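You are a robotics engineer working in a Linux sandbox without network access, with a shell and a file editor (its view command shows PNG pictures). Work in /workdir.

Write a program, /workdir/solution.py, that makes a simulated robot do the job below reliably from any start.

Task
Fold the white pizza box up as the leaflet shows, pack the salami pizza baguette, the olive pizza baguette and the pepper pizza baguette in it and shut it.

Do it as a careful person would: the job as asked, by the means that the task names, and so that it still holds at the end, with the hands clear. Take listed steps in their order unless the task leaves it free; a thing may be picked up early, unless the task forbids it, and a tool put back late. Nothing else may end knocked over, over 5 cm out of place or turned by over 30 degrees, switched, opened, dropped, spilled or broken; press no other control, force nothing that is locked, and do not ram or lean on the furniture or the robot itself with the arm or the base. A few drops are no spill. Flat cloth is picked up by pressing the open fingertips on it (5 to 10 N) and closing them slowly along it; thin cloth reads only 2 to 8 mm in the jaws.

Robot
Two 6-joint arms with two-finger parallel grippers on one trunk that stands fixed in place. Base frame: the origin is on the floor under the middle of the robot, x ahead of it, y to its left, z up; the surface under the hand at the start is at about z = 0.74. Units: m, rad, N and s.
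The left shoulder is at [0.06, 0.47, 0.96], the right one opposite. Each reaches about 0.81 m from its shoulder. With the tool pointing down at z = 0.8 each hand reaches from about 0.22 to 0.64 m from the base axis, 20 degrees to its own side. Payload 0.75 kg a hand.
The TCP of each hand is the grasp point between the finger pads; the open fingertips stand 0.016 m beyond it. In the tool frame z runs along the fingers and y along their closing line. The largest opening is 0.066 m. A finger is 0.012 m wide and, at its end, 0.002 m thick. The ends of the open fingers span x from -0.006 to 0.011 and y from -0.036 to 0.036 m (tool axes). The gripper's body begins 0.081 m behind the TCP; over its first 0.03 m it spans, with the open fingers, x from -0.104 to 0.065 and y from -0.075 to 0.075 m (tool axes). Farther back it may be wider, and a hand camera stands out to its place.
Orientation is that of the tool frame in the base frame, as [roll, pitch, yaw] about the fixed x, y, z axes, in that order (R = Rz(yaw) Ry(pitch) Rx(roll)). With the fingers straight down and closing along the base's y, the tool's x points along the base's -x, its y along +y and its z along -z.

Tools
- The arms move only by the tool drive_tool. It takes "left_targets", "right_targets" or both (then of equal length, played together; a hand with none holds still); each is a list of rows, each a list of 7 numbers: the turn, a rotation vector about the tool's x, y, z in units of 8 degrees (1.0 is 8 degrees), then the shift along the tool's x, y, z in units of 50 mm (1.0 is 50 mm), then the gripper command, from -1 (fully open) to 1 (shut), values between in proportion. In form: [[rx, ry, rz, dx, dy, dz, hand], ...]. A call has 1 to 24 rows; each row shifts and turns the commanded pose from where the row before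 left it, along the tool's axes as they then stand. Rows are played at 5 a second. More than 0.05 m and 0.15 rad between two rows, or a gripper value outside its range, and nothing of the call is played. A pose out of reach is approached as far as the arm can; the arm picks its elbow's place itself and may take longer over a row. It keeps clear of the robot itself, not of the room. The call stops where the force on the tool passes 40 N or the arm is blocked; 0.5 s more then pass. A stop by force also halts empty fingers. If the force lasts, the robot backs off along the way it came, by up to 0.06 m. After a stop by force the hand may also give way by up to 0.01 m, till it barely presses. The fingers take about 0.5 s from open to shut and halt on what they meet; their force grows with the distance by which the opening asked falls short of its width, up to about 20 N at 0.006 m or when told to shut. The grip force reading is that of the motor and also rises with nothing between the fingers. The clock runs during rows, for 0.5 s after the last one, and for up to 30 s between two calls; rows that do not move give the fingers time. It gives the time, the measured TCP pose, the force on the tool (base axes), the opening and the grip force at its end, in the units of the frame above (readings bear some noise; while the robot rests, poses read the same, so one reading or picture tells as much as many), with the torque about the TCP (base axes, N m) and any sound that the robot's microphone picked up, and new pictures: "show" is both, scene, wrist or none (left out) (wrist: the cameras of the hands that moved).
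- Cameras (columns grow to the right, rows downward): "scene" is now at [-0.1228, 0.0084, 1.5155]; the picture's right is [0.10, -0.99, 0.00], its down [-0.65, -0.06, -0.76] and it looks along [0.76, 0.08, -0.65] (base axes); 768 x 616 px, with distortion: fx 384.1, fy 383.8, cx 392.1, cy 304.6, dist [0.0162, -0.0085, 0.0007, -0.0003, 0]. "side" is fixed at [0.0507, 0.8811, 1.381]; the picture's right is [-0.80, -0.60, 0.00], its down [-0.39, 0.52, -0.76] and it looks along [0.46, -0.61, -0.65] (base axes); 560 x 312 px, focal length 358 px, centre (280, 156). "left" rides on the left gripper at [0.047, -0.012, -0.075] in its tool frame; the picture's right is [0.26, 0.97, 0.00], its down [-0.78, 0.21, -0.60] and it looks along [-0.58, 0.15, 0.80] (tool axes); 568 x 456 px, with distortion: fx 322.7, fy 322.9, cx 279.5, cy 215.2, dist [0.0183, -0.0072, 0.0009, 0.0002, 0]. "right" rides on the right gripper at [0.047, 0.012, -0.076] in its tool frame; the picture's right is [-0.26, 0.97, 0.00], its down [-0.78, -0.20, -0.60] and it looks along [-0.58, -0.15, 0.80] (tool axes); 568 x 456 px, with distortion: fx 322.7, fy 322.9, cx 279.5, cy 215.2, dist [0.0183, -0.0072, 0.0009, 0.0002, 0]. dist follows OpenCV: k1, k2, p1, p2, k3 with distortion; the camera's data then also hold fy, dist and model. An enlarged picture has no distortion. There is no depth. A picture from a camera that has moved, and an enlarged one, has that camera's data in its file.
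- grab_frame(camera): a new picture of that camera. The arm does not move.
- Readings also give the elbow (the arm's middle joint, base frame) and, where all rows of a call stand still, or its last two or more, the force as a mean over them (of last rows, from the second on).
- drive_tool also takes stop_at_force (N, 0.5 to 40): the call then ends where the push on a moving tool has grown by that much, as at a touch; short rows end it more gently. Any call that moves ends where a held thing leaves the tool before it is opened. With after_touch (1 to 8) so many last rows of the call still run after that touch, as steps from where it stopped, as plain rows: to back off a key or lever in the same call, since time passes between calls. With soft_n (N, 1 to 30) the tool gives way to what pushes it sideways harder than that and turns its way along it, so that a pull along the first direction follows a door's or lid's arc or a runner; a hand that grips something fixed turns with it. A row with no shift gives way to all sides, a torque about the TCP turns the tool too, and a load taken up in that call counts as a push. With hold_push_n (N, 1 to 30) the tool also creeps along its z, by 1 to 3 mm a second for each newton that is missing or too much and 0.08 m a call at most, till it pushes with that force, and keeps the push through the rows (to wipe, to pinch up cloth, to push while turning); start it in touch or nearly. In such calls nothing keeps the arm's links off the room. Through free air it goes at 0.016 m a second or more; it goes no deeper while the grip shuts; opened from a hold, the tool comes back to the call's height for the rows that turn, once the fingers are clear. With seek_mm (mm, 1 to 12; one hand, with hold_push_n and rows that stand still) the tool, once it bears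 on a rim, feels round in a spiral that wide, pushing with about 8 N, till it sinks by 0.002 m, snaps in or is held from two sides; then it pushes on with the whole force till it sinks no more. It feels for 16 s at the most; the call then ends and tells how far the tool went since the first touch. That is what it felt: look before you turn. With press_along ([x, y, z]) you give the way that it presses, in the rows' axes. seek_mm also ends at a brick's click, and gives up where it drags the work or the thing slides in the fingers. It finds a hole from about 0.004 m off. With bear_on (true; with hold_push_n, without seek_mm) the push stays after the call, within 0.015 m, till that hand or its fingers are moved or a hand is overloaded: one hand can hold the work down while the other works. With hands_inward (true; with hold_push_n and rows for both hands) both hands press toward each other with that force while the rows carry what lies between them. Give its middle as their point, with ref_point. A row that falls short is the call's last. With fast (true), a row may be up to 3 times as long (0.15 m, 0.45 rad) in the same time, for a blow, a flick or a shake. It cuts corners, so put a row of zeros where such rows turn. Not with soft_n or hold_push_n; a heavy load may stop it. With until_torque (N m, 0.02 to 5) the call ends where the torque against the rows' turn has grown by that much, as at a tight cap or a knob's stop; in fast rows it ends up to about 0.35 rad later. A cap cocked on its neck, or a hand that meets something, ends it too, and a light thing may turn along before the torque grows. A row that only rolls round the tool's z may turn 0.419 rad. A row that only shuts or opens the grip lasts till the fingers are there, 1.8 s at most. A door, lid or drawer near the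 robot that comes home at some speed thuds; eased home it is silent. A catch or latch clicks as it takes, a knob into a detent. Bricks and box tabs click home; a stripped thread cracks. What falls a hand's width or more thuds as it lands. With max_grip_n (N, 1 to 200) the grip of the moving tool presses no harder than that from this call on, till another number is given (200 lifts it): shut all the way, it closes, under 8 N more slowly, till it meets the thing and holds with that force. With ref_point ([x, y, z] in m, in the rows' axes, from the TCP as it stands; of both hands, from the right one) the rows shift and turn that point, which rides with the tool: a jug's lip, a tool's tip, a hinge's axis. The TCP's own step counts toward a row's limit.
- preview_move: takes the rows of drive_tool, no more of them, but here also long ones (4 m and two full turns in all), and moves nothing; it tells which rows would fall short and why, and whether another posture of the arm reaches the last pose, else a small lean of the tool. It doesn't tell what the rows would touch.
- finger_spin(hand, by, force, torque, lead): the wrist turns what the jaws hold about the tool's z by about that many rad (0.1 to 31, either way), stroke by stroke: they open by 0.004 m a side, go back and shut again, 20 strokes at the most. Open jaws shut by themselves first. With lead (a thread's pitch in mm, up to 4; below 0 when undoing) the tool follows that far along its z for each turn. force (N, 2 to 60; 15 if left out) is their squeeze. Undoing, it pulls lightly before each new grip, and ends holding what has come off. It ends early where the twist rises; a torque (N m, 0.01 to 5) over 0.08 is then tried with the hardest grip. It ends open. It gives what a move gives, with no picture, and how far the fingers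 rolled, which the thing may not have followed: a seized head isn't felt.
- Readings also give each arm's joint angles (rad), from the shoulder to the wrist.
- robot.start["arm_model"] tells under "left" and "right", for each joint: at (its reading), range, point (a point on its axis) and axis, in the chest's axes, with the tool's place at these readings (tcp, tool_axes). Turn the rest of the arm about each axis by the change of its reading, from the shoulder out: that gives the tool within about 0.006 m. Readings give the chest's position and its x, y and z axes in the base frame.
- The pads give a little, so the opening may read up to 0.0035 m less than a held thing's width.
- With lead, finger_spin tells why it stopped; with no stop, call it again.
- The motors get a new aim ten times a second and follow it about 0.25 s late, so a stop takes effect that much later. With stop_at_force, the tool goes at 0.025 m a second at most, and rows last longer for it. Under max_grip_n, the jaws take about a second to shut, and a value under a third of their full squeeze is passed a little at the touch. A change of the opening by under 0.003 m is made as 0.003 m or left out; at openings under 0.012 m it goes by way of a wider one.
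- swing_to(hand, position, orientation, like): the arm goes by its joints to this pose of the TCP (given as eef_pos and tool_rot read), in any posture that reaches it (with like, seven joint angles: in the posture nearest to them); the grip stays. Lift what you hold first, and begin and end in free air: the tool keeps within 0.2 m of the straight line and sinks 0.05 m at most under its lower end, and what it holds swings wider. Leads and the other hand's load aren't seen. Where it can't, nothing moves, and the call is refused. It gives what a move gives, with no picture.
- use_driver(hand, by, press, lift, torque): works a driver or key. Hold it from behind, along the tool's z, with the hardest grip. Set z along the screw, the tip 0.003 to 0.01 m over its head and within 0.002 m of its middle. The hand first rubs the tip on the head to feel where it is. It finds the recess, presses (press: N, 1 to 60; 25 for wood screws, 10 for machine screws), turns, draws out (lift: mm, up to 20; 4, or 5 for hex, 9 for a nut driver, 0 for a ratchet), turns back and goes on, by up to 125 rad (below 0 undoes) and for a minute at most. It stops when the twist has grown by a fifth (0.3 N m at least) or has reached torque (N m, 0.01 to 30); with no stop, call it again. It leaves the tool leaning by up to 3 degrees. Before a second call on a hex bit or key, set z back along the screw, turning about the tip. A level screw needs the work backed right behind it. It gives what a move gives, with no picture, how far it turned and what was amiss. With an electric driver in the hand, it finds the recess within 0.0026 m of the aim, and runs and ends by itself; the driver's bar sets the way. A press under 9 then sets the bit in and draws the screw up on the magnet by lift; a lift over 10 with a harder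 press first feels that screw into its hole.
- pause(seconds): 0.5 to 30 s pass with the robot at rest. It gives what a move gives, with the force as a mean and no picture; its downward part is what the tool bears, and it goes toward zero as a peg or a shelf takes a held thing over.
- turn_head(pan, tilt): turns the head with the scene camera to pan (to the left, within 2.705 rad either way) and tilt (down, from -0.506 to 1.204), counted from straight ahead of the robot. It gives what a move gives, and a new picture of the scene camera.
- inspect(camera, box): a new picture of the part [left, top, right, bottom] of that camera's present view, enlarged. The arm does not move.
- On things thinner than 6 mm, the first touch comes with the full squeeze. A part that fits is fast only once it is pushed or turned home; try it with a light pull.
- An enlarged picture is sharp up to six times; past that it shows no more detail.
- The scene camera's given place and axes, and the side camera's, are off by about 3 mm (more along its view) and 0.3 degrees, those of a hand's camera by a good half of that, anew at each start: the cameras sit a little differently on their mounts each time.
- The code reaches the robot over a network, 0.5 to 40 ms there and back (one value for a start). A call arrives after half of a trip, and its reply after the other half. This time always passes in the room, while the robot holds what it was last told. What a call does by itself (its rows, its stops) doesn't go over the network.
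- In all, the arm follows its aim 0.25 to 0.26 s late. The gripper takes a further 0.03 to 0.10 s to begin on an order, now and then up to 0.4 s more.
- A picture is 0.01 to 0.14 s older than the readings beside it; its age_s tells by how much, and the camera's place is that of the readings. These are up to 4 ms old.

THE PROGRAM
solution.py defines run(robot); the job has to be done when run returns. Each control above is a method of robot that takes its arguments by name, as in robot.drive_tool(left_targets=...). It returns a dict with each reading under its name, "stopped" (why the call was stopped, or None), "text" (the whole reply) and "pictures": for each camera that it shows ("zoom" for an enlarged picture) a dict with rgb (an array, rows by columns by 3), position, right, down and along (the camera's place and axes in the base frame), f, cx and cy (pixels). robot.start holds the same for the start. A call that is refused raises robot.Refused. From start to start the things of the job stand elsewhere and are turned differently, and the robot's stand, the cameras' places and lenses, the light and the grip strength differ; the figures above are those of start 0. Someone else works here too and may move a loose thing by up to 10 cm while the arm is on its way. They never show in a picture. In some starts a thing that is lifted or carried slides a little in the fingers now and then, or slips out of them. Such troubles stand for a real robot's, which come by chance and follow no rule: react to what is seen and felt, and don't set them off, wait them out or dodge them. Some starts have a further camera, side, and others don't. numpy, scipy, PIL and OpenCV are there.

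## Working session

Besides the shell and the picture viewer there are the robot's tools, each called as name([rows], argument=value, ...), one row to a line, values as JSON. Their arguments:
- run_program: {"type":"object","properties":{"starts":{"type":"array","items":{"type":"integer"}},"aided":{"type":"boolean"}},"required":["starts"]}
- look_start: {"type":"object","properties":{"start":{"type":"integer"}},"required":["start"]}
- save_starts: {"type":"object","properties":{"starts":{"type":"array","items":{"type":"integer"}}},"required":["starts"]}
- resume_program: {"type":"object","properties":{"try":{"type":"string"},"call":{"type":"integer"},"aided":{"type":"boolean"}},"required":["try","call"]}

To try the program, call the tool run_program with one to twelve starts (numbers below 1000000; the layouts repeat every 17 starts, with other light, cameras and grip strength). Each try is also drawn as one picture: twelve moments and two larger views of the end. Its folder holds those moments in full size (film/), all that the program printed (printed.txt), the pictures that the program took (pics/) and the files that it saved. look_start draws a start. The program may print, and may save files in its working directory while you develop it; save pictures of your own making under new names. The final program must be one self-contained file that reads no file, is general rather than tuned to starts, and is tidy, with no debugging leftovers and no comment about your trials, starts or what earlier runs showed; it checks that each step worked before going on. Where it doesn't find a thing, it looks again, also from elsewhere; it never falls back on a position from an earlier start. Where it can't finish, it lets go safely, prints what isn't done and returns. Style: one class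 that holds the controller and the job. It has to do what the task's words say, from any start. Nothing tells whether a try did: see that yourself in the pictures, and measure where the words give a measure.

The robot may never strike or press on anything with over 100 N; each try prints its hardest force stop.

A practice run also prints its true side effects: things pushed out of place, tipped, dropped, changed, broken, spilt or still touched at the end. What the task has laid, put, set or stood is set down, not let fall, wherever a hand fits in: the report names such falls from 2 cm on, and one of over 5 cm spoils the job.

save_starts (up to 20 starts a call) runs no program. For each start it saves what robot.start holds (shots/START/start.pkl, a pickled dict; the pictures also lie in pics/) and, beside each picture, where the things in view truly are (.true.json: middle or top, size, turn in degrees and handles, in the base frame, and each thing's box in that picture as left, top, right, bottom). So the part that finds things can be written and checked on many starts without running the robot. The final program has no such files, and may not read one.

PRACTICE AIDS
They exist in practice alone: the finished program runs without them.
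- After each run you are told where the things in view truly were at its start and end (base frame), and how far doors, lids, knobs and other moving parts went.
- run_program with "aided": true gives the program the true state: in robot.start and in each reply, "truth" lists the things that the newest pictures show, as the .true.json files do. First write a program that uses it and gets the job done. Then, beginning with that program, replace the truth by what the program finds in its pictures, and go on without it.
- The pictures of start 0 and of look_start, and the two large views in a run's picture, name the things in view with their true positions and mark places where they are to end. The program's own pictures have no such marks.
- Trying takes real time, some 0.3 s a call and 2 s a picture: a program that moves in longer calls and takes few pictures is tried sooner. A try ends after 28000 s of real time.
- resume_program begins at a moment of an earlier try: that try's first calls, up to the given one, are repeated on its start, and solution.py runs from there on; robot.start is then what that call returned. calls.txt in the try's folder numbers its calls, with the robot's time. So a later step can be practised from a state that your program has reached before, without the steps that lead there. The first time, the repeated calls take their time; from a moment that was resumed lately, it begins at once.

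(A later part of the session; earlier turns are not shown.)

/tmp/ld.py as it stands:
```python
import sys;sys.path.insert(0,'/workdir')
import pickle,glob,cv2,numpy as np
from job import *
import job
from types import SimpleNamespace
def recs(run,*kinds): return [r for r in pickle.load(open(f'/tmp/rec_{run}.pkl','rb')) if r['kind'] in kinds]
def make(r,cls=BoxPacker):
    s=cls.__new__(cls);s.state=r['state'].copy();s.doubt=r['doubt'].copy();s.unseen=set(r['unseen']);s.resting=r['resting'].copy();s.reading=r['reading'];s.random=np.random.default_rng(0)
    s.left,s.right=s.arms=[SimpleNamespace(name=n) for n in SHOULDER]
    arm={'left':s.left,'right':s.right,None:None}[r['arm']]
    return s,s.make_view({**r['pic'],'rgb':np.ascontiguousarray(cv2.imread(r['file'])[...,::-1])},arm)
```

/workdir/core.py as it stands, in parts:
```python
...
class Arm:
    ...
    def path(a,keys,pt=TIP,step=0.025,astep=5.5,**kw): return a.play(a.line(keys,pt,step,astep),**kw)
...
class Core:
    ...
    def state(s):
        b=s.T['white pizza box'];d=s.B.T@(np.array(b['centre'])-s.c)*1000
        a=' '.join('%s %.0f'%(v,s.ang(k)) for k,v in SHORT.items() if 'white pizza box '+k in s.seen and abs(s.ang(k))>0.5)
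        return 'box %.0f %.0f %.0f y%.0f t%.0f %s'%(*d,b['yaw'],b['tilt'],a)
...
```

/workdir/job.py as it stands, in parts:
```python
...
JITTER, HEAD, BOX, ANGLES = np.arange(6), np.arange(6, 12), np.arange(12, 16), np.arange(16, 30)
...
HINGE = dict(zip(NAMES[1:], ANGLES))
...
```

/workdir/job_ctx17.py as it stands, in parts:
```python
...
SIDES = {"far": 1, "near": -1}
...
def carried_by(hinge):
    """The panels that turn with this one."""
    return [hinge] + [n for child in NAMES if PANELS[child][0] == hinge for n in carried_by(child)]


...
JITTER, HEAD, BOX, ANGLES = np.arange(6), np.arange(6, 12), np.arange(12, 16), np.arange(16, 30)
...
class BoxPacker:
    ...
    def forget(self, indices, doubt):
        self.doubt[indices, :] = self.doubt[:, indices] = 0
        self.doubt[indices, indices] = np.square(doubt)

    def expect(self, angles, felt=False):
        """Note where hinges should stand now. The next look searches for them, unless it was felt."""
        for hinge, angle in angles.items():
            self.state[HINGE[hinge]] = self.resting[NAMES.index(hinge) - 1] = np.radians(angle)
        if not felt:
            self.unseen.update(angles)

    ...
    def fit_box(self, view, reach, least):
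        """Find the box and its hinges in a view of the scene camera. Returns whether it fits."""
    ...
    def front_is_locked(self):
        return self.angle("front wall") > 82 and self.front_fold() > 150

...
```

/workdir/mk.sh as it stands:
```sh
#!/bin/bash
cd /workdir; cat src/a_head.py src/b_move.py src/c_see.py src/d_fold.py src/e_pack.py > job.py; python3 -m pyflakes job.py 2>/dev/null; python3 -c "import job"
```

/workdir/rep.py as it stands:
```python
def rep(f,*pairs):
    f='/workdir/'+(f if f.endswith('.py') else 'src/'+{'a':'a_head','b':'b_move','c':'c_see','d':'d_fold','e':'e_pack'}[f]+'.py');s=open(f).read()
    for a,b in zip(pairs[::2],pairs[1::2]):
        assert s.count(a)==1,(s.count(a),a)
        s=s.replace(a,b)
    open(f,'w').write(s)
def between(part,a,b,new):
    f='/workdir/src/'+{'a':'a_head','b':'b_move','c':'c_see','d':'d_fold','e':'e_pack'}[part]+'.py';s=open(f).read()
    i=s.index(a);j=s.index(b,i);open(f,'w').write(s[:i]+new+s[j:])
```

```bash
cd /workdir && cat src/a_head.py
```

```text
"""Fold a pizza box as its leaflet shows, pack three baguettes in it and shut it.

One filter holds the box's place, its hinge angles and the errors of the cameras and the arms.
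It is fed by fitting the card's edges to pictures. Every step is planned in the box's frame,
checked by a new look and repeated if it has missed.

Box frame: the origin is under the middle of the bottom, X points away from the robot, Y toward
the lid and Z up. A hand pose is (point between the fingertips, orientation, opening) in it.
Lengths are in metres. Angles are in degrees, except for joints and inside the filter.
"""
import re
from contextlib import suppress
from functools import partial
from itertools import product
from types import SimpleNamespace

import cv2
import numpy as np
from scipy.ndimage import gaussian_filter1d, map_coordinates
from scipy.spatial import cKDTree
from scipy.spatial.transform import Rotation


def vec(*values):
    return np.array(values, float)


def unit(v):
    return v / (np.linalg.norm(v, axis=-1, keepdims=True) + 1e-12)


def sind(angle):
    return np.sin(np.radians(angle))


def cosd(angle):
    return np.cos(np.radians(angle))


def heading(v):
    return np.degrees(np.arctan2(v[1], v[0]))


def rotmat(v):
    return cv2.Rodrigues(np.asarray(v, float))[0]


def rotvec(matrix):
    return Rotation.from_matrix(matrix).as_rotvec()


def Rx(angle):
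    return rotmat((np.radians(angle), 0, 0))


def Ry(angle):
    return rotmat((0, np.radians(angle), 0))


def Rz(angle):
    return rotmat((0, 0, np.radians(angle)))


def steps(first, last, size):
    """Even steps of at most this size, without the first value and with the last."""
    return np.linspace(first, last, int(np.ceil(abs(last - first) / size)) + 1)[1:]


def block(*spans, spacing=0.014):
    """Points on the faces of a cuboid."""
    axes = [np.r_[low, steps(low, high, spacing)] for low, high in spans]
    return np.array([p for p in product(*axes) if any(v in span for v, span in zip(p, spans))])


def mirrored(outline):
    return [(-x, y) for x, y in outline[::-1]]


def symmetric(*half):
    return list(half) + mirrored(half)


# The arms.
SHOULDER = {"left": vec(0.06, 0.47, 0.96), "right": vec(0.06, -0.47, 0.96)}
SENSE = {"left": -1, "right": 1}
UPPER_ARM, UPPER_ARM_BEND, FOREARM, HAND = 0.30585, 0.1958, 0.300, 0.1997
TOOL_AXES = np.array([[0, 0, 1], [0, 1, 0], [-1, 0, 0]], float)
JOINT_RANGE = np.radians([[-170, -100, 14, -172, 6, -172], [170, 69, 170, 172, 124, 172]])
JOINT_GRACE = np.outer((-1, 1), np.radians([0, 1, 0, 0, 2, 12]))
JOINT_EASE = np.radians([[-170, -90, 34, -170, 21, -170], [170, 65.5, 165, 170, 120, 170]])
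PARKED = np.radians([-28, -14, 104, 0, 90, 0])
OPEN = 0.066
TIP = vec(0.002, 0, 0.016)
DOWN = np.diag([-1.0, 1, -1])
JAWS_X, JAWS_X_FLIPPED = Rz(-90) @ DOWN, Rz(90) @ DOWN
LEVEL = Ry(-90) @ JAWS_X
FINGER = block((-0.008, 0.008), (0, 0.02), (-0.09, -0.04))
FINGER = np.vstack([FINGER, block((-0.006, 0.006), (0, 0.004), (-0.028, 0))])
HAND_BODY = {name: np.vstack([
    block((-0.035, 0.035), (-0.075, 0.075), (-0.111, -0.081)),
    block((-0.032, 0.032), (-0.03, 0.03), (-0.22, -0.111)),
    block((-0.104, -0.06), (-0.022, 0.022), (-0.125, -0.085)),
    block((-0.07, -0.03), (-0.015, 0.015), (-0.15, -0.115)),
    block((0.035, 0.065), (sense * 0.012 - 0.013, sense * 0.012 + 0.013), (-0.095, -0.068)),
]) - TIP for name, sense in SENSE.items()}
JOINT_STRIDE = np.radians([4, 4, 6, 8, 7, 8])

# The room: the middle of the arms' workspace, and heights over the table.
WORKSPACE = vec(0.48, 0.2, 0.74, 0)
PLATFORM_FRONT, PLATFORM_HEIGHT, CLUTTER_HEIGHT, HAND_ROOM = 0.16, 0.093, 0.12, 0.1

# The food. A shape is half its length, half its width and its corners' radius.
SAUCE, SAUCE_HEIGHT, TRAY, TRAY_FLOOR = (0.069, 0.021, 0.018), 0.0245, (0.125, 0.1, 0.01), 0.004
SLOTS = {"salami": 0.051, "olive": -0.051, "pepper": 0.0}
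LIFT, JUST_ABOVE, HOLD_DOWN = 0.077, 0.026, vec(0, 0, -0.003)


def arm_frames(name, q):
    """The fingertip point, the tool's axes, and the axis and origin of each joint."""
    sense, q = SENSE[name], np.degrees(q)
    turret = Rz(sense * q[0])
    elbow = SHOULDER[name] + UPPER_ARM * (turret @ Ry(q[1] + np.degrees(UPPER_ARM_BEND) - 90))[:, 0]
    forearm = turret @ Ry(q[1] + q[2] - 90)
    wrist = elbow + FOREARM * forearm[:, 0]
    rolled = forearm @ Rx(sense * q[3])
    tool = rolled @ Ry(q[4]) @ Rx(sense * q[5]) @ TOOL_AXES
    axes = [vec(0, 0, sense), turret[:, 1], turret[:, 1],
            sense * forearm[:, 0], rolled[:, 1], sense * tool[:, 2]]
    origins = [SHOULDER[name]] * 2 + [elbow] + [wrist] * 3
    return wrist + tool @ (TIP + (0, 0, HAND)), tool, np.array(axes), np.array(origins)


def arm_joints(name, point, tool):
    """The joint angles for a fingertip point and the tool's axes; a straight arm if too far."""
    sense = SENSE[name]
    wrist = point - tool @ (TIP + (0, 0, HAND)) - SHOULDER[name]
    span = min(np.linalg.norm(wrist), UPPER_ARM + FOREARM - 1e-6)
    rise = np.arctan2(wrist[2], np.hypot(*wrist[:2]))
    upper = rise + np.arccos((UPPER_ARM**2 + span**2 - FOREARM**2) / (2 * UPPER_ARM * span))
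    fore = rise - np.arccos((FOREARM**2 + span**2 - UPPER_ARM**2) / (2 * FOREARM * span))
    m = (Rz(heading(wrist)) @ rotmat((0, -fore, 0))).T @ tool @ TOOL_AXES.T
    return vec(sense * np.radians(heading(wrist)), np.pi / 2 - upper - UPPER_ARM_BEND,
               upper - fore + UPPER_ARM_BEND, sense * np.arctan2(m[1, 0], -m[2, 0]),
               np.arccos(np.clip(m[0, 0], -1, 1)), sense * np.arctan2(m[0, 1], m[0, 2]))


def within(q, limits):
    return bool(((q >= limits[0]) & (q <= limits[1])).all())


def by_finger(side, point, tool, opening, back=0.0):
    """The pose that puts one finger's inner face at a point, this far back from its end."""
    return point - tool @ vec(0, side * opening / 2, -back), tool, opening


def moved(pose, offset):
    return (pose[0] + offset, *pose[1:])


def joint_lag(q, way):
    """How far the soft joints stay behind their aim, by weight and by friction."""
    out = UPPER_ARM * np.sin(q[1] + UPPER_ARM_BEND) + FOREARM * np.sin(q[1] + q[2]) - 0.42
    weight = vec(0, -1.2 - 2.5 * out, -0.5 - 0.5 * out, 0, 0.05, 0)
    return np.radians(weight + way * vec(0.15, 1.05 + 2.2 * out, 0.48, 0.2, 0.25, 0.15))


# The blank, drawn flat. Each panel has a parent, a point on its hinge, its axis and an outline.
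CARD, WALL = 0.003, 0.0495
SIDE = [(0.1065, -0.1045), (0.156, -0.1045), (0.156, 0.1045), (0.1065, 0.1045)]
FRONT_EAR = [(0.11, -0.164), (0.1445, -0.164), (0.1545, -0.1445), (0.1545, -0.1033), (0.11, -0.1033)]
BACK_EAR = [(0.11, 0.1033), (0.1545, 0.1033), (0.1545, 0.14), (0.1445, 0.1595), (0.11, 0.1595)]
WING = [(0.1015, 0.1625), (0.11, 0.164), (0.121, 0.172), (0.131, 0.184), (0.1433, 0.206),
        (0.1433, 0.3365), (0.1015, 0.352)]
PANELS = {
    "bottom": (None, None, None, symmetric((0.1065, -0.1065), (0.1065, 0.1065))),
    "near side": ("bottom", (-0.1065, 0), (0, 1), mirrored(SIDE)),
    "far side": ("bottom", (0.1065, 0), (0, -1), SIDE),
    "near back ear": ("near side", (0, 0.1033), (1, 0), mirrored(BACK_EAR)),
    "far back ear": ("far side", (0, 0.1033), (1, 0), BACK_EAR),
    "near front ear": ("near side", (0, -0.1033), (-1, 0), mirrored(FRONT_EAR)),
    "far front ear": ("far side", (0, -0.1033), (-1, 0), FRONT_EAR),
    "front wall": ("bottom", (0, -0.1065), (-1, 0), symmetric((0.108, -0.1567), (0.108, -0.1065))),
    "wall top": ("front wall", (0, -0.1557), (-1, 0), symmetric((0.1035, -0.1626), (0.1035, -0.1557))),
    "inner wall": ("wall top", (0, -0.1626), (-1, 0), symmetric(
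        (0.043, -0.2105), (0.045, -0.2135), (0.077, -0.2135), (0.079, -0.2105), (0.101, -0.2105),
        (0.1035, -0.1626))),
    "back wall": ("bottom", (0, 0.1065), (1, 0), symmetric((0.107, 0.1065), (0.107, 0.1559))),
    "lid": ("back wall", (0, 0.1559), (1, 0), symmetric((0.103, 0.1559), (0.103, 0.359))),
    "near wing": ("lid", (-0.1015, 0), (0, 1), mirrored(WING)),
    "far wing": ("lid", (0.1015, 0), (0, -1), WING),
    "flap": ("lid", (0, 0.3575), (1, 0), symmetric((0.0965, 0.3575), (0.086, 0.3995))),
}
NAMES = list(PANELS)
SIDES = {"far": 1, "near": -1}
LOW_WALL, ROLL = 28, {"far": (0, 52), "near": (-13, 44)}
FRONT = ("front wall", "wall top", "inner wall")
TRIES = 6


def draw_blank():
    """A map of the flat blank, one cell a millimetre, that holds the number of each panel."""
    cells = np.full((700, 400), -1, np.int16)
    for number, (*_, outline) in enumerate(PANELS.values()):
        corners = np.round((np.array(outline) + (0.2, 0.25)) * 16000).astype(np.int32)
        cv2.fillPoly(cells, [corners], number, shift=4)
    return cells


BLANK = draw_blank()


def panel_at(points):
    cell = np.clip((points[..., :2] + (0.2005, 0.2505)) * 1000, 0, (399, 699)).astype(int)
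    return BLANK[cell[..., 1], cell[..., 0]]


def front_angles(rise, fold):
    """How the front's three hinges share a fold over the ears."""
    top = min(max(fold / 2, fold - 25), 90)
    return dict(zip(FRONT, (rise, top, fold - top)))


def sample_rims():
    """Points along every panel's outline: place, outward way, panel, and whether it is cut."""
    rows = []
    for number, (*_, outline) in enumerate(PANELS.values()):
        for a, b in zip(np.array(outline), np.roll(outline, -1, 0)):
            count, along = int(np.linalg.norm(b - a) / 0.006), unit(b - a)
            rows += [(*(a + (b - a) * (k + 0.5) / count), 0, along[1], -along[0], 0, number)
                     for k in range(count)]
    rows = np.array(rows)
    point, out = rows[:, :3], rows[:, 3:6]
    return point, out, rows[:, 6].astype(int), panel_at(point + 0.0015 * out) < 0


def carried_by(hinge):
    """The panels that turn with this one."""
    return [hinge] + [n for child in NAMES if PANELS[child][0] == hinge for n in carried_by(child)]


def panel_frames(angles):
    """For hinge angles by name: how each panel is turned and shifted from the flat drawing."""
    frames = {"bottom": (np.eye(3), vec(0, 0, CARD / 2))}
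    for name, (parent, pivot, axis, _) in list(PANELS.items())[1:]:
        turn, shift = frames[parent]
        turned = turn @ rotmat(vec(*axis, 0) * np.radians(angles[name]))
        frames[name] = turned, shift + (turn - turned) @ vec(*pivot, 0)
    return frames


RIM_POINT, RIM_OUT, RIM_PANEL, RIM_CUT = sample_rims()
FACE_POINT = np.array(list(product(np.arange(-0.15, 0.16, 0.012), np.arange(-0.21, 0.4, 0.012), [0])))
FACE_POINT = FACE_POINT[panel_at(FACE_POINT) >= 0]
CARD_POINT, CARD_PANEL = np.vstack([FACE_POINT, RIM_POINT]), np.r_[panel_at(FACE_POINT), RIM_PANEL]
CARRIES = np.array([[name in carried_by(hinge) for hinge in NAMES[1:]] for name in NAMES])

# The filter's state. JITTER is the error of one picture alone, and BOX is x, y, z and yaw. An arm
# has six joint offsets, a shift of its base, and the shift and the turn of its camera's mount.
JITTER, HEAD, BOX, ANGLES = np.arange(6), np.arange(6, 12), np.arange(12, 16), np.arange(16, 30)
ARM = {"left": np.arange(30, 45), "right": np.arange(45, 60)}
HINGE = dict(zip(NAMES[1:], ANGLES))
ARM_DOUBT = np.r_[np.radians([1.3, 0.6, 0.6, 4, 2, 2.2]), 0.008, 0.004, 0.003, [0.0018] * 3, [0.002] * 3]
FIRST_DOUBT = np.r_[[1] * 6, 0.002, 0.002, 0.004, [0.004] * 3, 1, 1, 0.001, 1, [0.002] * 14,
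                    ARM_DOUBT, ARM_DOUBT]


def project(picture, camera, points):
    """The pixels of points, for a camera given as its place and axes."""
    seen = (points - camera[0]) @ camera[1]
    depth = np.maximum(seen[..., 2], 1e-3)
    x, y = seen[..., 0] / depth, seen[..., 1] / depth
    if picture.get("dist") is not None:
        k1, k2, p1, p2, k3 = picture["dist"]
        r = np.minimum(x * x + y * y, 2)
        gain = 1 + r * (k1 + r * (k2 + r * k3))
        x, y = (x * gain + 2 * p1 * x * y + p2 * (r + 2 * x * x),
                y * gain + 2 * p2 * x * y + p1 * (r + 2 * y * y))
    return np.stack([picture["cx"] + picture["f"] * x,
                     picture["cy"] + picture.get("fy", picture["f"]) * y], -1)


def sample(image, pixels, outside=0.0):
    return map_coordinates(image, [pixels[..., 1], pixels[..., 0]], order=1, cval=outside)


def disc(radius):
    return cv2.getStructuringElement(cv2.MORPH_ELLIPSE, (2 * int(radius) + 1,) * 2)


def outside(points, shape):
    """How far points lie outside a rounded rectangle; below 0 inside."""
    past = np.abs(points) - shape[:2] + shape[2]
    return np.linalg.norm(np.maximum(past, 0), axis=-1) + np.minimum(past.max(-1), 0) - shape[2]
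```

```bash
cd /workdir && cat > /tmp/pin2.py <<'E'
import sys;sys.path.insert(0,'/tmp')
from ld import *
for run in sys.argv[1:]:
    n6=[int(l.split()[0]) for l in open(f'/workdir/runs/{run}/log.txt') if '== 6 ' in l][0]
    R=[r for r in recs(run,'box') if r['n']>n6-30]
    print(run,n6)
    for r in R:
        a=np.degrees(r['state'][ANGLES]); d=dict(zip(HINGE,a))
        print(r['n'],len(r['unseen']),r['args'],*[f"{k}={d[k]:.0f}" for k in ("near side","far side","front wall","wall top","inner wall","near front ear","near back ear")])
E
python3 /tmp/pin2.py 085_start155 | head -70
```

```text
085_start155 319
291 0 (0.02, 0.75) near side=89 far side=89 front wall=84 wall top=90 inner wall=26 near front ear=90 near back ear=85
318 3 (0.02, 0.75) near side=89 far side=89 front wall=90 wall top=90 inner wall=90 near front ear=90 near back ear=85
322 0 (0.02, 0.75) near side=88 far side=89 front wall=87 wall top=89 inner wall=90 near front ear=94 near back ear=86
331 0 (0.02, 0.75) near side=89 far side=88 front wall=88 wall top=89 inner wall=90 near front ear=94 near back ear=85
335 0 (0.02, 0.75) near side=90 far side=89 front wall=87 wall top=89 inner wall=90 near front ear=94 near back ear=85
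337 0 (0.02, 0.75) near side=91 far side=88 front wall=87 wall top=89 inner wall=90 near front ear=94 near back ear=86
358 3 (0.02, 0.75) near side=91 far side=89 front wall=87 wall top=90 inner wall=90 near front ear=94 near back ear=85
360 0 (0.02, 0.75) near side=90 far side=89 front wall=87 wall top=89 inner wall=90 near front ear=94 near back ear=89
362 0 (0.02, 0.75) near side=90 far side=89 front wall=87 wall top=89 inner wall=90 near front ear=94 near back ear=90
380 4 (0.02, 0.75) near side=90 far side=89 front wall=88 wall top=89 inner wall=90 near front ear=94 near back ear=90
382 0 (0.02, 0.75) near side=89 far side=89 front wall=88 wall top=89 inner wall=90 near front ear=94 near back ear=89
384 0 (0.02, 0.75) near side=89 far side=89 front wall=88 wall top=89 inner wall=90 near front ear=94 near back ear=90
405 4 (0.02, 0.75) near side=89 far side=89 front wall=87 wall top=89 inner wall=90 near front ear=94 near back ear=90
407 0 (0.02, 0.75) near side=89 far side=89 front wall=87 wall top=89 inner wall=90 near front ear=94 near back ear=90
409 0 (0.02, 0.75) near side=89 far side=89 front wall=87 wall top=89 inner wall=90 near front ear=94 near back ear=90
426 3 (0.02, 0.75) near side=89 far side=89 front wall=87 wall top=89 inner wall=90 near front ear=94 near back ear=90
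432 0 (0.02, 0.75) near side=89 far side=89 front wall=87 wall top=89 inner wall=90 near front ear=94 near back ear=90
433 0 (0.13, 0.55) near side=89 far side=89 front wall=87 wall top=89 inner wall=90 near front ear=94 near back ear=90
435 0 (0.02, 0.75) near side=87 far side=90 front wall=86 wall top=89 inner wall=90 near front ear=94 near back ear=92
439 0 (0.02, 0.75) near side=89 far side=89 front wall=87 wall top=89 inner wall=90 near front ear=93 near back ear=91
448 0 (0.02, 0.75) near side=89 far side=89 front wall=87 wall top=89 inner wall=90 near front ear=93 near back ear=90
452 0 (0.02, 0.75) near side=90 far side=90 front wall=86 wall top=89 inner wall=90 near front ear=93 near back ear=91
457 0 (0.02, 0.75) near side=90 far side=89 front wall=83 wall top=89 inner wall=90 near front ear=93 near back ear=92
479 14 (0.25, 0.6) near side=91 far side=89 front wall=86 wall top=89 inner wall=90 near front ear=94 near back ear=91
480 0 (0.02, 0.75) near side=64 far side=88 front wall=87 wall top=57 inner wall=38 near front ear=91 near back ear=33
481 0 (0.02, 0.75) near side=63 far side=87 front wall=87 wall top=55 inner wall=36 near front ear=92 near back ear=33
485 0 (0.02, 0.75) near side=63 far side=87 front wall=87 wall top=55 inner wall=36 near front ear=92 near back ear=33
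494 0 (0.02, 0.75) near side=63 far side=87 front wall=87 wall top=55 inner wall=36 near front ear=92 near back ear=33
498 0 (0.02, 0.75) near side=63 far side=88 front wall=85 wall top=57 inner wall=38 near front ear=92 near back ear=33
503 0 (0.02, 0.75) near side=63 far side=88 front wall=84 wall top=58 inner wall=39 near front ear=92 near back ear=33
525 14 (0.25, 0.6) near side=62 far side=88 front wall=87 wall top=56 inner wall=37 near front ear=93 near back ear=32
526 0 (0.02, 0.75) near side=62 far side=88 front wall=87 wall top=58 inner wall=35 near front ear=91 near back ear=34
527 0 (0.02, 0.75) near side=61 far side=87 front wall=87 wall top=58 inner wall=34 near front ear=92 near back ear=33
531 0 (0.02, 0.75) near side=61 far side=87 front wall=87 wall top=57 inner wall=34 near front ear=92 near back ear=33
540 0 (0.02, 0.75) near side=61 far side=87 front wall=87 wall top=58 inner wall=34 near front ear=92 near back ear=33
544 0 (0.02, 0.75) near side=61 far side=88 front wall=87 wall top=58 inner wall=34 near front ear=92 near back ear=34
549 0 (0.02, 0.75) near side=62 far side=88 front wall=84 wall top=59 inner wall=36 near front ear=92 near back ear=34
583 0 (0.02, 0.75) near side=62 far side=87 front wall=87 wall top=58 inner wall=34 near front ear=93 near back ear=34
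585 0 (0.02, 0.75) near side=62 far side=87 front wall=87 wall top=58 inner wall=34 near front ear=92 near back ear=34
594 0 (0.02, 0.75) near side=62 far side=87 front wall=87 wall top=58 inner wall=34 near front ear=93 near back ear=34
597 0 (0.02, 0.75) near side=62 far side=87 front wall=87 wall top=58 inner wall=34 near front ear=93 near back ear=34
612 0 (0.02, 0.75) near side=62 far side=87 front wall=87 wall top=58 inner wall=34 near front ear=93 near back ear=34
614 0 (0.02, 0.75) near side=62 far side=87 front wall=87 wall top=58 inner wall=34 near front ear=93 near back ear=34
624 0 (0.02, 0.75) near side=62 far side=87 front wall=87 wall top=58 inner wall=34 near front ear=93 near back ear=34
627 0 (0.02, 0.75) near side=62 far side=87 front wall=87 wall top=57 inner wall=34 near front ear=93 near back ear=34
631 0 (0.02, 0.75) near side=62 far side=87 front wall=87 wall top=57 inner wall=34 near front ear=93 near back ear=34
653 0 (0.02, 0.75) near side=62 far side=87 front wall=87 wall top=57 inner wall=34 near front ear=93 near back ear=34
655 0 (0.02, 0.75) near side=62 far side=87 front wall=87 wall top=57 inner wall=34 near front ear=93 near back ear=34
665 0 (0.02, 0.75) near side=62 far side=87 front wall=87 wall top=57 inner wall=34 near front ear=93 near back ear=34
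689 0 (0.02, 0.75) near side=62 far side=87 front wall=87 wall top=57 inner wall=34 near front ear=93 near back ear=34
698 0 (0.02, 0.75) near side=61 far side=87 front wall=87 wall top=57 inner wall=34 near front ear=93 near back ear=34
702 0 (0.02, 0.75) near side=62 far side=87 front wall=87 wall top=58 inner wall=34 near front ear=93 near back ear=34
705 0 (0.02, 0.75) near side=62 far side=88 front wall=86 wall top=58 inner wall=35 near front ear=93 near back ear=32
752 5 (0.02, 0.75) near side=62 far side=87 front wall=87 wall top=58 inner wall=34 near front ear=93 near back ear=32
```

```bash
cd /workdir && for r in 086_start170 086_start174; do python3 /tmp/pin2.py $r | awk 'NR==1 || $2>=5 || prev>=5 {print} {prev=$2}' | head -14; done
cat > /tmp/pin3.py <<'E'
import sys,glob;sys.path.insert(0,'/tmp')
from ld import *
for f in sorted(glob.glob('/tmp/rec_*.pkl')):
    run=f[9:-4]
    n6=[int(l.split()[0]) for l in open(f'/workdir/runs/{run}/log.txt') if '== 6 ' in l]
    if not n6: continue
    R=[r for r in recs(run,'box') if r['n']>n6[0]]
    full=[r['n'] for r in R if len(r['unseen'])==14]
    pre=[r for r in R if not full or r['n']<=full[0]]
    A=np.array([np.degrees(r['state'][ANGLES]) for r in pre]); B=np.array([np.degrees(r['state'][ANGLES]) for r in R])
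    print(run,len(full),'before',A[:,:9].min(0).round().astype(int),'all',B[:,:9].min(0).round().astype(int))
E
python3 /tmp/pin3.py
```

```text
086_start170 327
326 3 (0.02, 0.75) near side=73 far side=90 front wall=90 wall top=90 inner wall=90 near front ear=90 near back ear=91
479 14 (0.25, 0.6) near side=73 far side=89 front wall=86 wall top=87 inner wall=89 near front ear=95 near back ear=95
480 0 (0.02, 0.75) near side=60 far side=90 front wall=86 wall top=96 inner wall=97 near front ear=82 near back ear=96
499 14 (0.25, 0.6) near side=57 far side=89 front wall=87 wall top=96 inner wall=96 near front ear=82 near back ear=94
500 0 (0.02, 0.75) near side=56 far side=89 front wall=86 wall top=96 inner wall=98 near front ear=81 near back ear=96
518 14 (0.25, 0.6) near side=56 far side=89 front wall=87 wall top=96 inner wall=98 near front ear=82 near back ear=94
519 0 (0.02, 0.75) near side=56 far side=89 front wall=86 wall top=96 inner wall=100 near front ear=81 near back ear=104
537 14 (0.25, 0.6) near side=57 far side=88 front wall=87 wall top=95 inner wall=99 near front ear=82 near back ear=103
538 0 (0.02, 0.75) near side=59 far side=90 front wall=86 wall top=96 inner wall=99 near front ear=80 near back ear=102
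558 14 (0.25, 0.6) near side=64 far side=90 front wall=87 wall top=95 inner wall=99 near front ear=81 near back ear=95
559 0 (0.02, 0.75) near side=59 far side=90 front wall=86 wall top=96 inner wall=99 near front ear=81 near back ear=95
579 14 (0.25, 0.6) near side=56 far side=89 front wall=87 wall top=96 inner wall=99 near front ear=82 near back ear=94
580 0 (0.02, 0.75) near side=56 far side=91 front wall=86 wall top=97 inner wall=99 near front ear=81 near back ear=102
086_start174 323
294 0 (0.02, 0.75) near side=88 far side=89 front wall=85 wall top=90 inner wall=26 near front ear=90 near back ear=85
519 14 (0.25, 0.6) near side=90 far side=89 front wall=86 wall top=87 inner wall=89 near front ear=95 near back ear=91
520 0 (0.02, 0.75) near side=62 far side=91 front wall=85 wall top=97 inner wall=96 near front ear=5 near back ear=34
628 14 (0.25, 0.6) near side=62 far side=89 front wall=86 wall top=96 inner wall=95 near front ear=5 near back ear=35
629 0 (0.02, 0.75) near side=62 far side=93 front wall=113 wall top=98 inner wall=89 near front ear=5 near back ear=34
690 5 (0.02, 0.75) near side=59 far side=89 front wall=113 wall top=99 inner wall=90 near front ear=5 near back ear=35
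085_start123 0 before [89 88 84 85 90 93 85 90 90] all [89 88 84 85 90 93 85 90 90]
085_start154 1 before [ 90  88  83  85  90  95  87  82 105] all [ 83  88  83  85  89  93  84  81 104]
085_start155 2 before [87 88 85 84 93 92 83 89 90] all [61 87 32 84 91 92 83 55 34]
085_start158 6 before [ 89  88  84  84 117  81  86  88  90] all [87 88 84 84 89 81 85 45 90]
085_start159 1 before [88 88 84 84 94 94 86 87 90] all [88 87 84 84 93 92 84 87 89]
085_start161 1 before [86 88 85 84 92 94 87 89 97] all [84 86 85 84 92 91 84 88 96]
085_start162 0 before [87 86 85 85 90 94 85 92 90] all [87 86 85 85 90 94 85 92 90]
085_start163 0 before [89 87 83 84 90 93 85 84 90] all [89 87 83 84 90 93 85 84 90]
085_start164 6 before [89 88 84 84 90 90 85 86 91] all [84 88 84 84 90 90 84 82 91]
085_start166 1 before [88 85 84 85 90 94 86 87 88] all [86 85 84 85 90 93 86 87 88]
085_start167 0 before [88 89 85 84 95 90 85 91 90] all [88 89 85 84 95 90 85 91 90]
085_start500003 0 before [88 88 85 84 90 93 86 91 90] all [88 88 85 84 90 93 86 91 90]
086_start170 6 before [71 85 90 84 94 93 86 87 89] all [55 85 90 84 80 81 86 87 89]
086_start171 1 before [88 87 84 85 94 91 83 89 90] all [88 87 84 85 94 91 83 89 90]
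086_start172 6 before [88 87 84 85 93 93 84 90 88] all [88 87 84 85 88 93 84 90 88]
086_start173 1 before [89 88 84 84 95 93 85 87 89] all [87 88 84 84 95 80 85 87 88]
086_start174 2 before [89 88 85 84 95 94 85 87 89] all [59 88 34 84  5 77 84 87 89]
086_start175 1 before [88 87 84 84 93 93 84 87 88] all [88 87 84 84 93 93 84 87 88]
086_start176 6 before [ 88  88  86  84  90  93  85 100  83] all [88 87 86 84 90 93 85 52 36]
086_start177 1 before [89 85 84 85 94 90 82 86 88] all [86 85 84 85 94 90 82 86 88]
086_start178 6 before [89 87 84 84 90 90 85 86 90] all [89 87 18 84 76 90 85 81 90]
086_start179 6 before [89 87 84 84 94 94 86 88 89] all [88 87 84 84 94 94 85 88 88]
086_start180 2 before [88 88 83 83 90 90 83 88 90] all [83 88 83 83 84 90 83 78 90]
086_start181 1 before [88 89 85 84 93 91 83 89 88] all [88 88 85 84 93 91 83 89 88]
```

```bash
cd /workdir && python3 - <<'E'
from rep import rep
rep('c','''        fixed = [f"{side} side" for side in SIDES] * bool(self.front_is_locked())
        self.expect(dict.fromkeys(fixed, 90), felt=True)
        loose = {name for hinge in self.unseen for name in carried_by(hinge)}
        loose = np.array([hinge in loose for hinge in HINGE])
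        self.forget(ANGLES, np.select([loose, np.isin(list(HINGE), fixed)], [0.2, 0.015], 0.05))
''','''        if self.front_is_locked():
            self.expect({"near side": 90, "far side": 90}, felt=True)
        loose = {name for hinge in self.unseen for name in carried_by(hinge)}
        loose = np.array([hinge in loose for hinge in HINGE])
        self.forget(ANGLES, np.where(loose, 0.2, 0.05))
''')
rep('e','''        self.unseen.update(HINGE)
''','''        self.unseen.update(carried_by("back wall") if self.front_is_locked() else HINGE)
''')
E
./mk.sh; cat > /tmp/pin4.py <<'E'
import sys,glob;sys.path.insert(0,'/tmp')
from ld import *
import job_ctx17
for f in sorted(glob.glob('/tmp/rec_*.pkl')):
    run=f[9:-4]
    n6=[int(l.split()[0]) for l in open(f'/workdir/runs/{run}/log.txt') if '== 6 ' in l]
    if not n6: continue
    R=[r for r in recs(run,'box') if r['n']>n6[0] and len(r['unseen'])==14]
    if not R: continue
    r=R[0]; out=[]
    for k,cls in enumerate((job_ctx17.BoxPacker,BoxPacker)):
        s,v=make(r,cls);sh=[]
        if k: s.unseen=set(carried_by("back wall"))
        o=s.refine
        def ref(*a):
            x=o(*a);sh.append(x[2]);return x
        s.refine=ref
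        ok=s.fit_box(v,*r['args'])
        e=(s.state[BOX]-r['truth'][0]) if r['truth'] else np.zeros(4)
        out.append(f"{ok} {max(sh):.2f} e {np.round(e[:2]*1000,1)} {np.degrees(s.state[ANGLES]).round().astype(int)}")
    print(run[9:],*out,sep='\n   ',flush=True)
E
time python3 /tmp/pin4.py
```

```text
154
   True 0.87 e [5.7 3.2] [ 85  93  98  92  89  93  84  82 105  27  28  83  85  83]
   True 0.87 e [1.7 1.7] [ 89  89  92  92  93  94  85  82 105  34  21  83  89  83]
155
   True 0.87 e [-3.1 -4.6] [64 88 33 92 91 95 87 57 38 36 17 83 91 83]
   True 0.80 e [-1.6 -4.8] [90 89 93 91 93 94 86 89 90 33 19 84 89 84]
158
   True 0.81 e [-3.1  2.7] [ 89  89  94  93 116  94  85  93  97  38  12  85  86  85]
   True 0.78 e [-3.   0.3] [ 89  89  90  90 117  82  88  88  90  34  16  85  86  74]
159
   True 0.81 e [-1.8  3.1] [93 89 94 94 93 93 85 88 89 39 10 84 86 85]
   True 0.85 e [-1.5  2.8] [92 90 93 93 93 94 85 88 90 38 10 85 86 85]
161
   True 0.73 e [3.2 0.5] [84 93 96 92 97 94 85 88 96 27 22  1  5  1]
   True 0.80 e [2.9 0.3] [85 92 89 92 93 95 85 89 97 27 22  1  5  1]
164
   True 0.79 e [1.2 5. ] [91 91 95 92 98 94 85 92 95 34 19 84 88 84]
   True 0.81 e [0.8 4.8] [92 90 92 92 97 95 85 87 91 34 18 84 89 84]
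166
   True 0.85 e [ 5.5 -1.6] [86 92 97 92 96 93 86 88 89 34 18 82 88 83]
   True 0.85 e [ 5.3 -1.7] [87 92 91 92 95 93 86 88 89 34 18 82 88 83]
170
   True 0.84 e [-4.   9.1] [60 90 96 91 82 93 86 96 97 31 21 83 88 83]
   True 0.86 e [-4.8  9. ] [91 89 93 91 95 94 86 87 89 32 20 83 88 83]
171
   True 0.78 e [-0.2  2.1] [89 90 94 91 94 94 85 95 96 32 22 82 88 83]
   True 0.80 e [-0.7  2.1] [89 89 93 91 95 94 85 89 90 32 22 82 89 83]
172
   True 0.86 e [-0.2  0. ] [90 91 94 92 89 94 86 95 93 32 22 83 86 83]
   True 0.90 e [-0.8 -0.5] [91 90 92 91 95 94 86 90 88 33 21 83 87 83]
173
   True 0.86 e [-2.7  3.5] [87 90 94 92 97 80 85 97 88 36 12 84 88 83]
   True 0.86 e [-3.1  3.5] [88 90 93 92 97 95 85 87 89 36 11 84 88 83]
174
   True 0.71 e [ 1.2 -1.9] [62 91 34 94  5 78 85 97 96 35 17 82 89 84]
   True 0.70 e [ 0.1 -1.6] [89 90 92 93 93 94 85 87 89 37 15 82 90 84]
175
   True 0.85 e [0.1 0.2] [91 89 93 92 94 97 86 87 88 36 15 86 85 84]
   True 0.85 e [0.3 0.2] [91 90 92 92 94 96 86 87 89 36 15 86 85 84]
176
   True 0.87 e [ 3.  -0.4] [ 89  90  93  92  96  94  85 103  84  36  17  85  87  83]
   True 0.87 e [ 2.7 -0.6] [ 89  90  92  91  95  94  86 100  83  36  17  85  87  83]
177
   True 0.91 e [0.9 0.7] [86 92 93 89 96 97 88 93 94 29 23 84 88 80]
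   True 0.89 e [-1.   0.5] [88 89 91 90 97 97 88 87 89 32 20 84 90 79]
178
   True 0.87 e [-1.5  4.1] [91 91 94 93 94 95 86 89 92 37 12 85 85 85]
   True 0.88 e [-1.5  3.9] [91 91 93 92 94 95 86 86 90 37 12 85 85 85]
179
   True 0.87 e [1.9 4.7] [88 90 94 93 96 94 85 88 89 39 12 84 88 83]
   True 0.86 e [1.6 4.7] [89 89 94 93 95 94 86 88 89 40 11 84 88 83]
180
   True 0.70 e [1.8 5.9] [ 86  90  99  94  87  91 104  90  97  30  19  83  89  87]
   True 0.66 e [1.2 3.5] [87 90 94 92 91 93 85 88 90 30 18 82 89 86]
181
   True 0.85 e [-0.5  1.5] [89 91 93 90 93 95 86 90 89 29 23 85 87 83]
   True 0.84 e [-1.3  1.1] [90 90 91 90 94 95 87 90 88 31 22 84 88 83]
real	2m27.832s
user	2m32.755s
sys	0m0.873s
```

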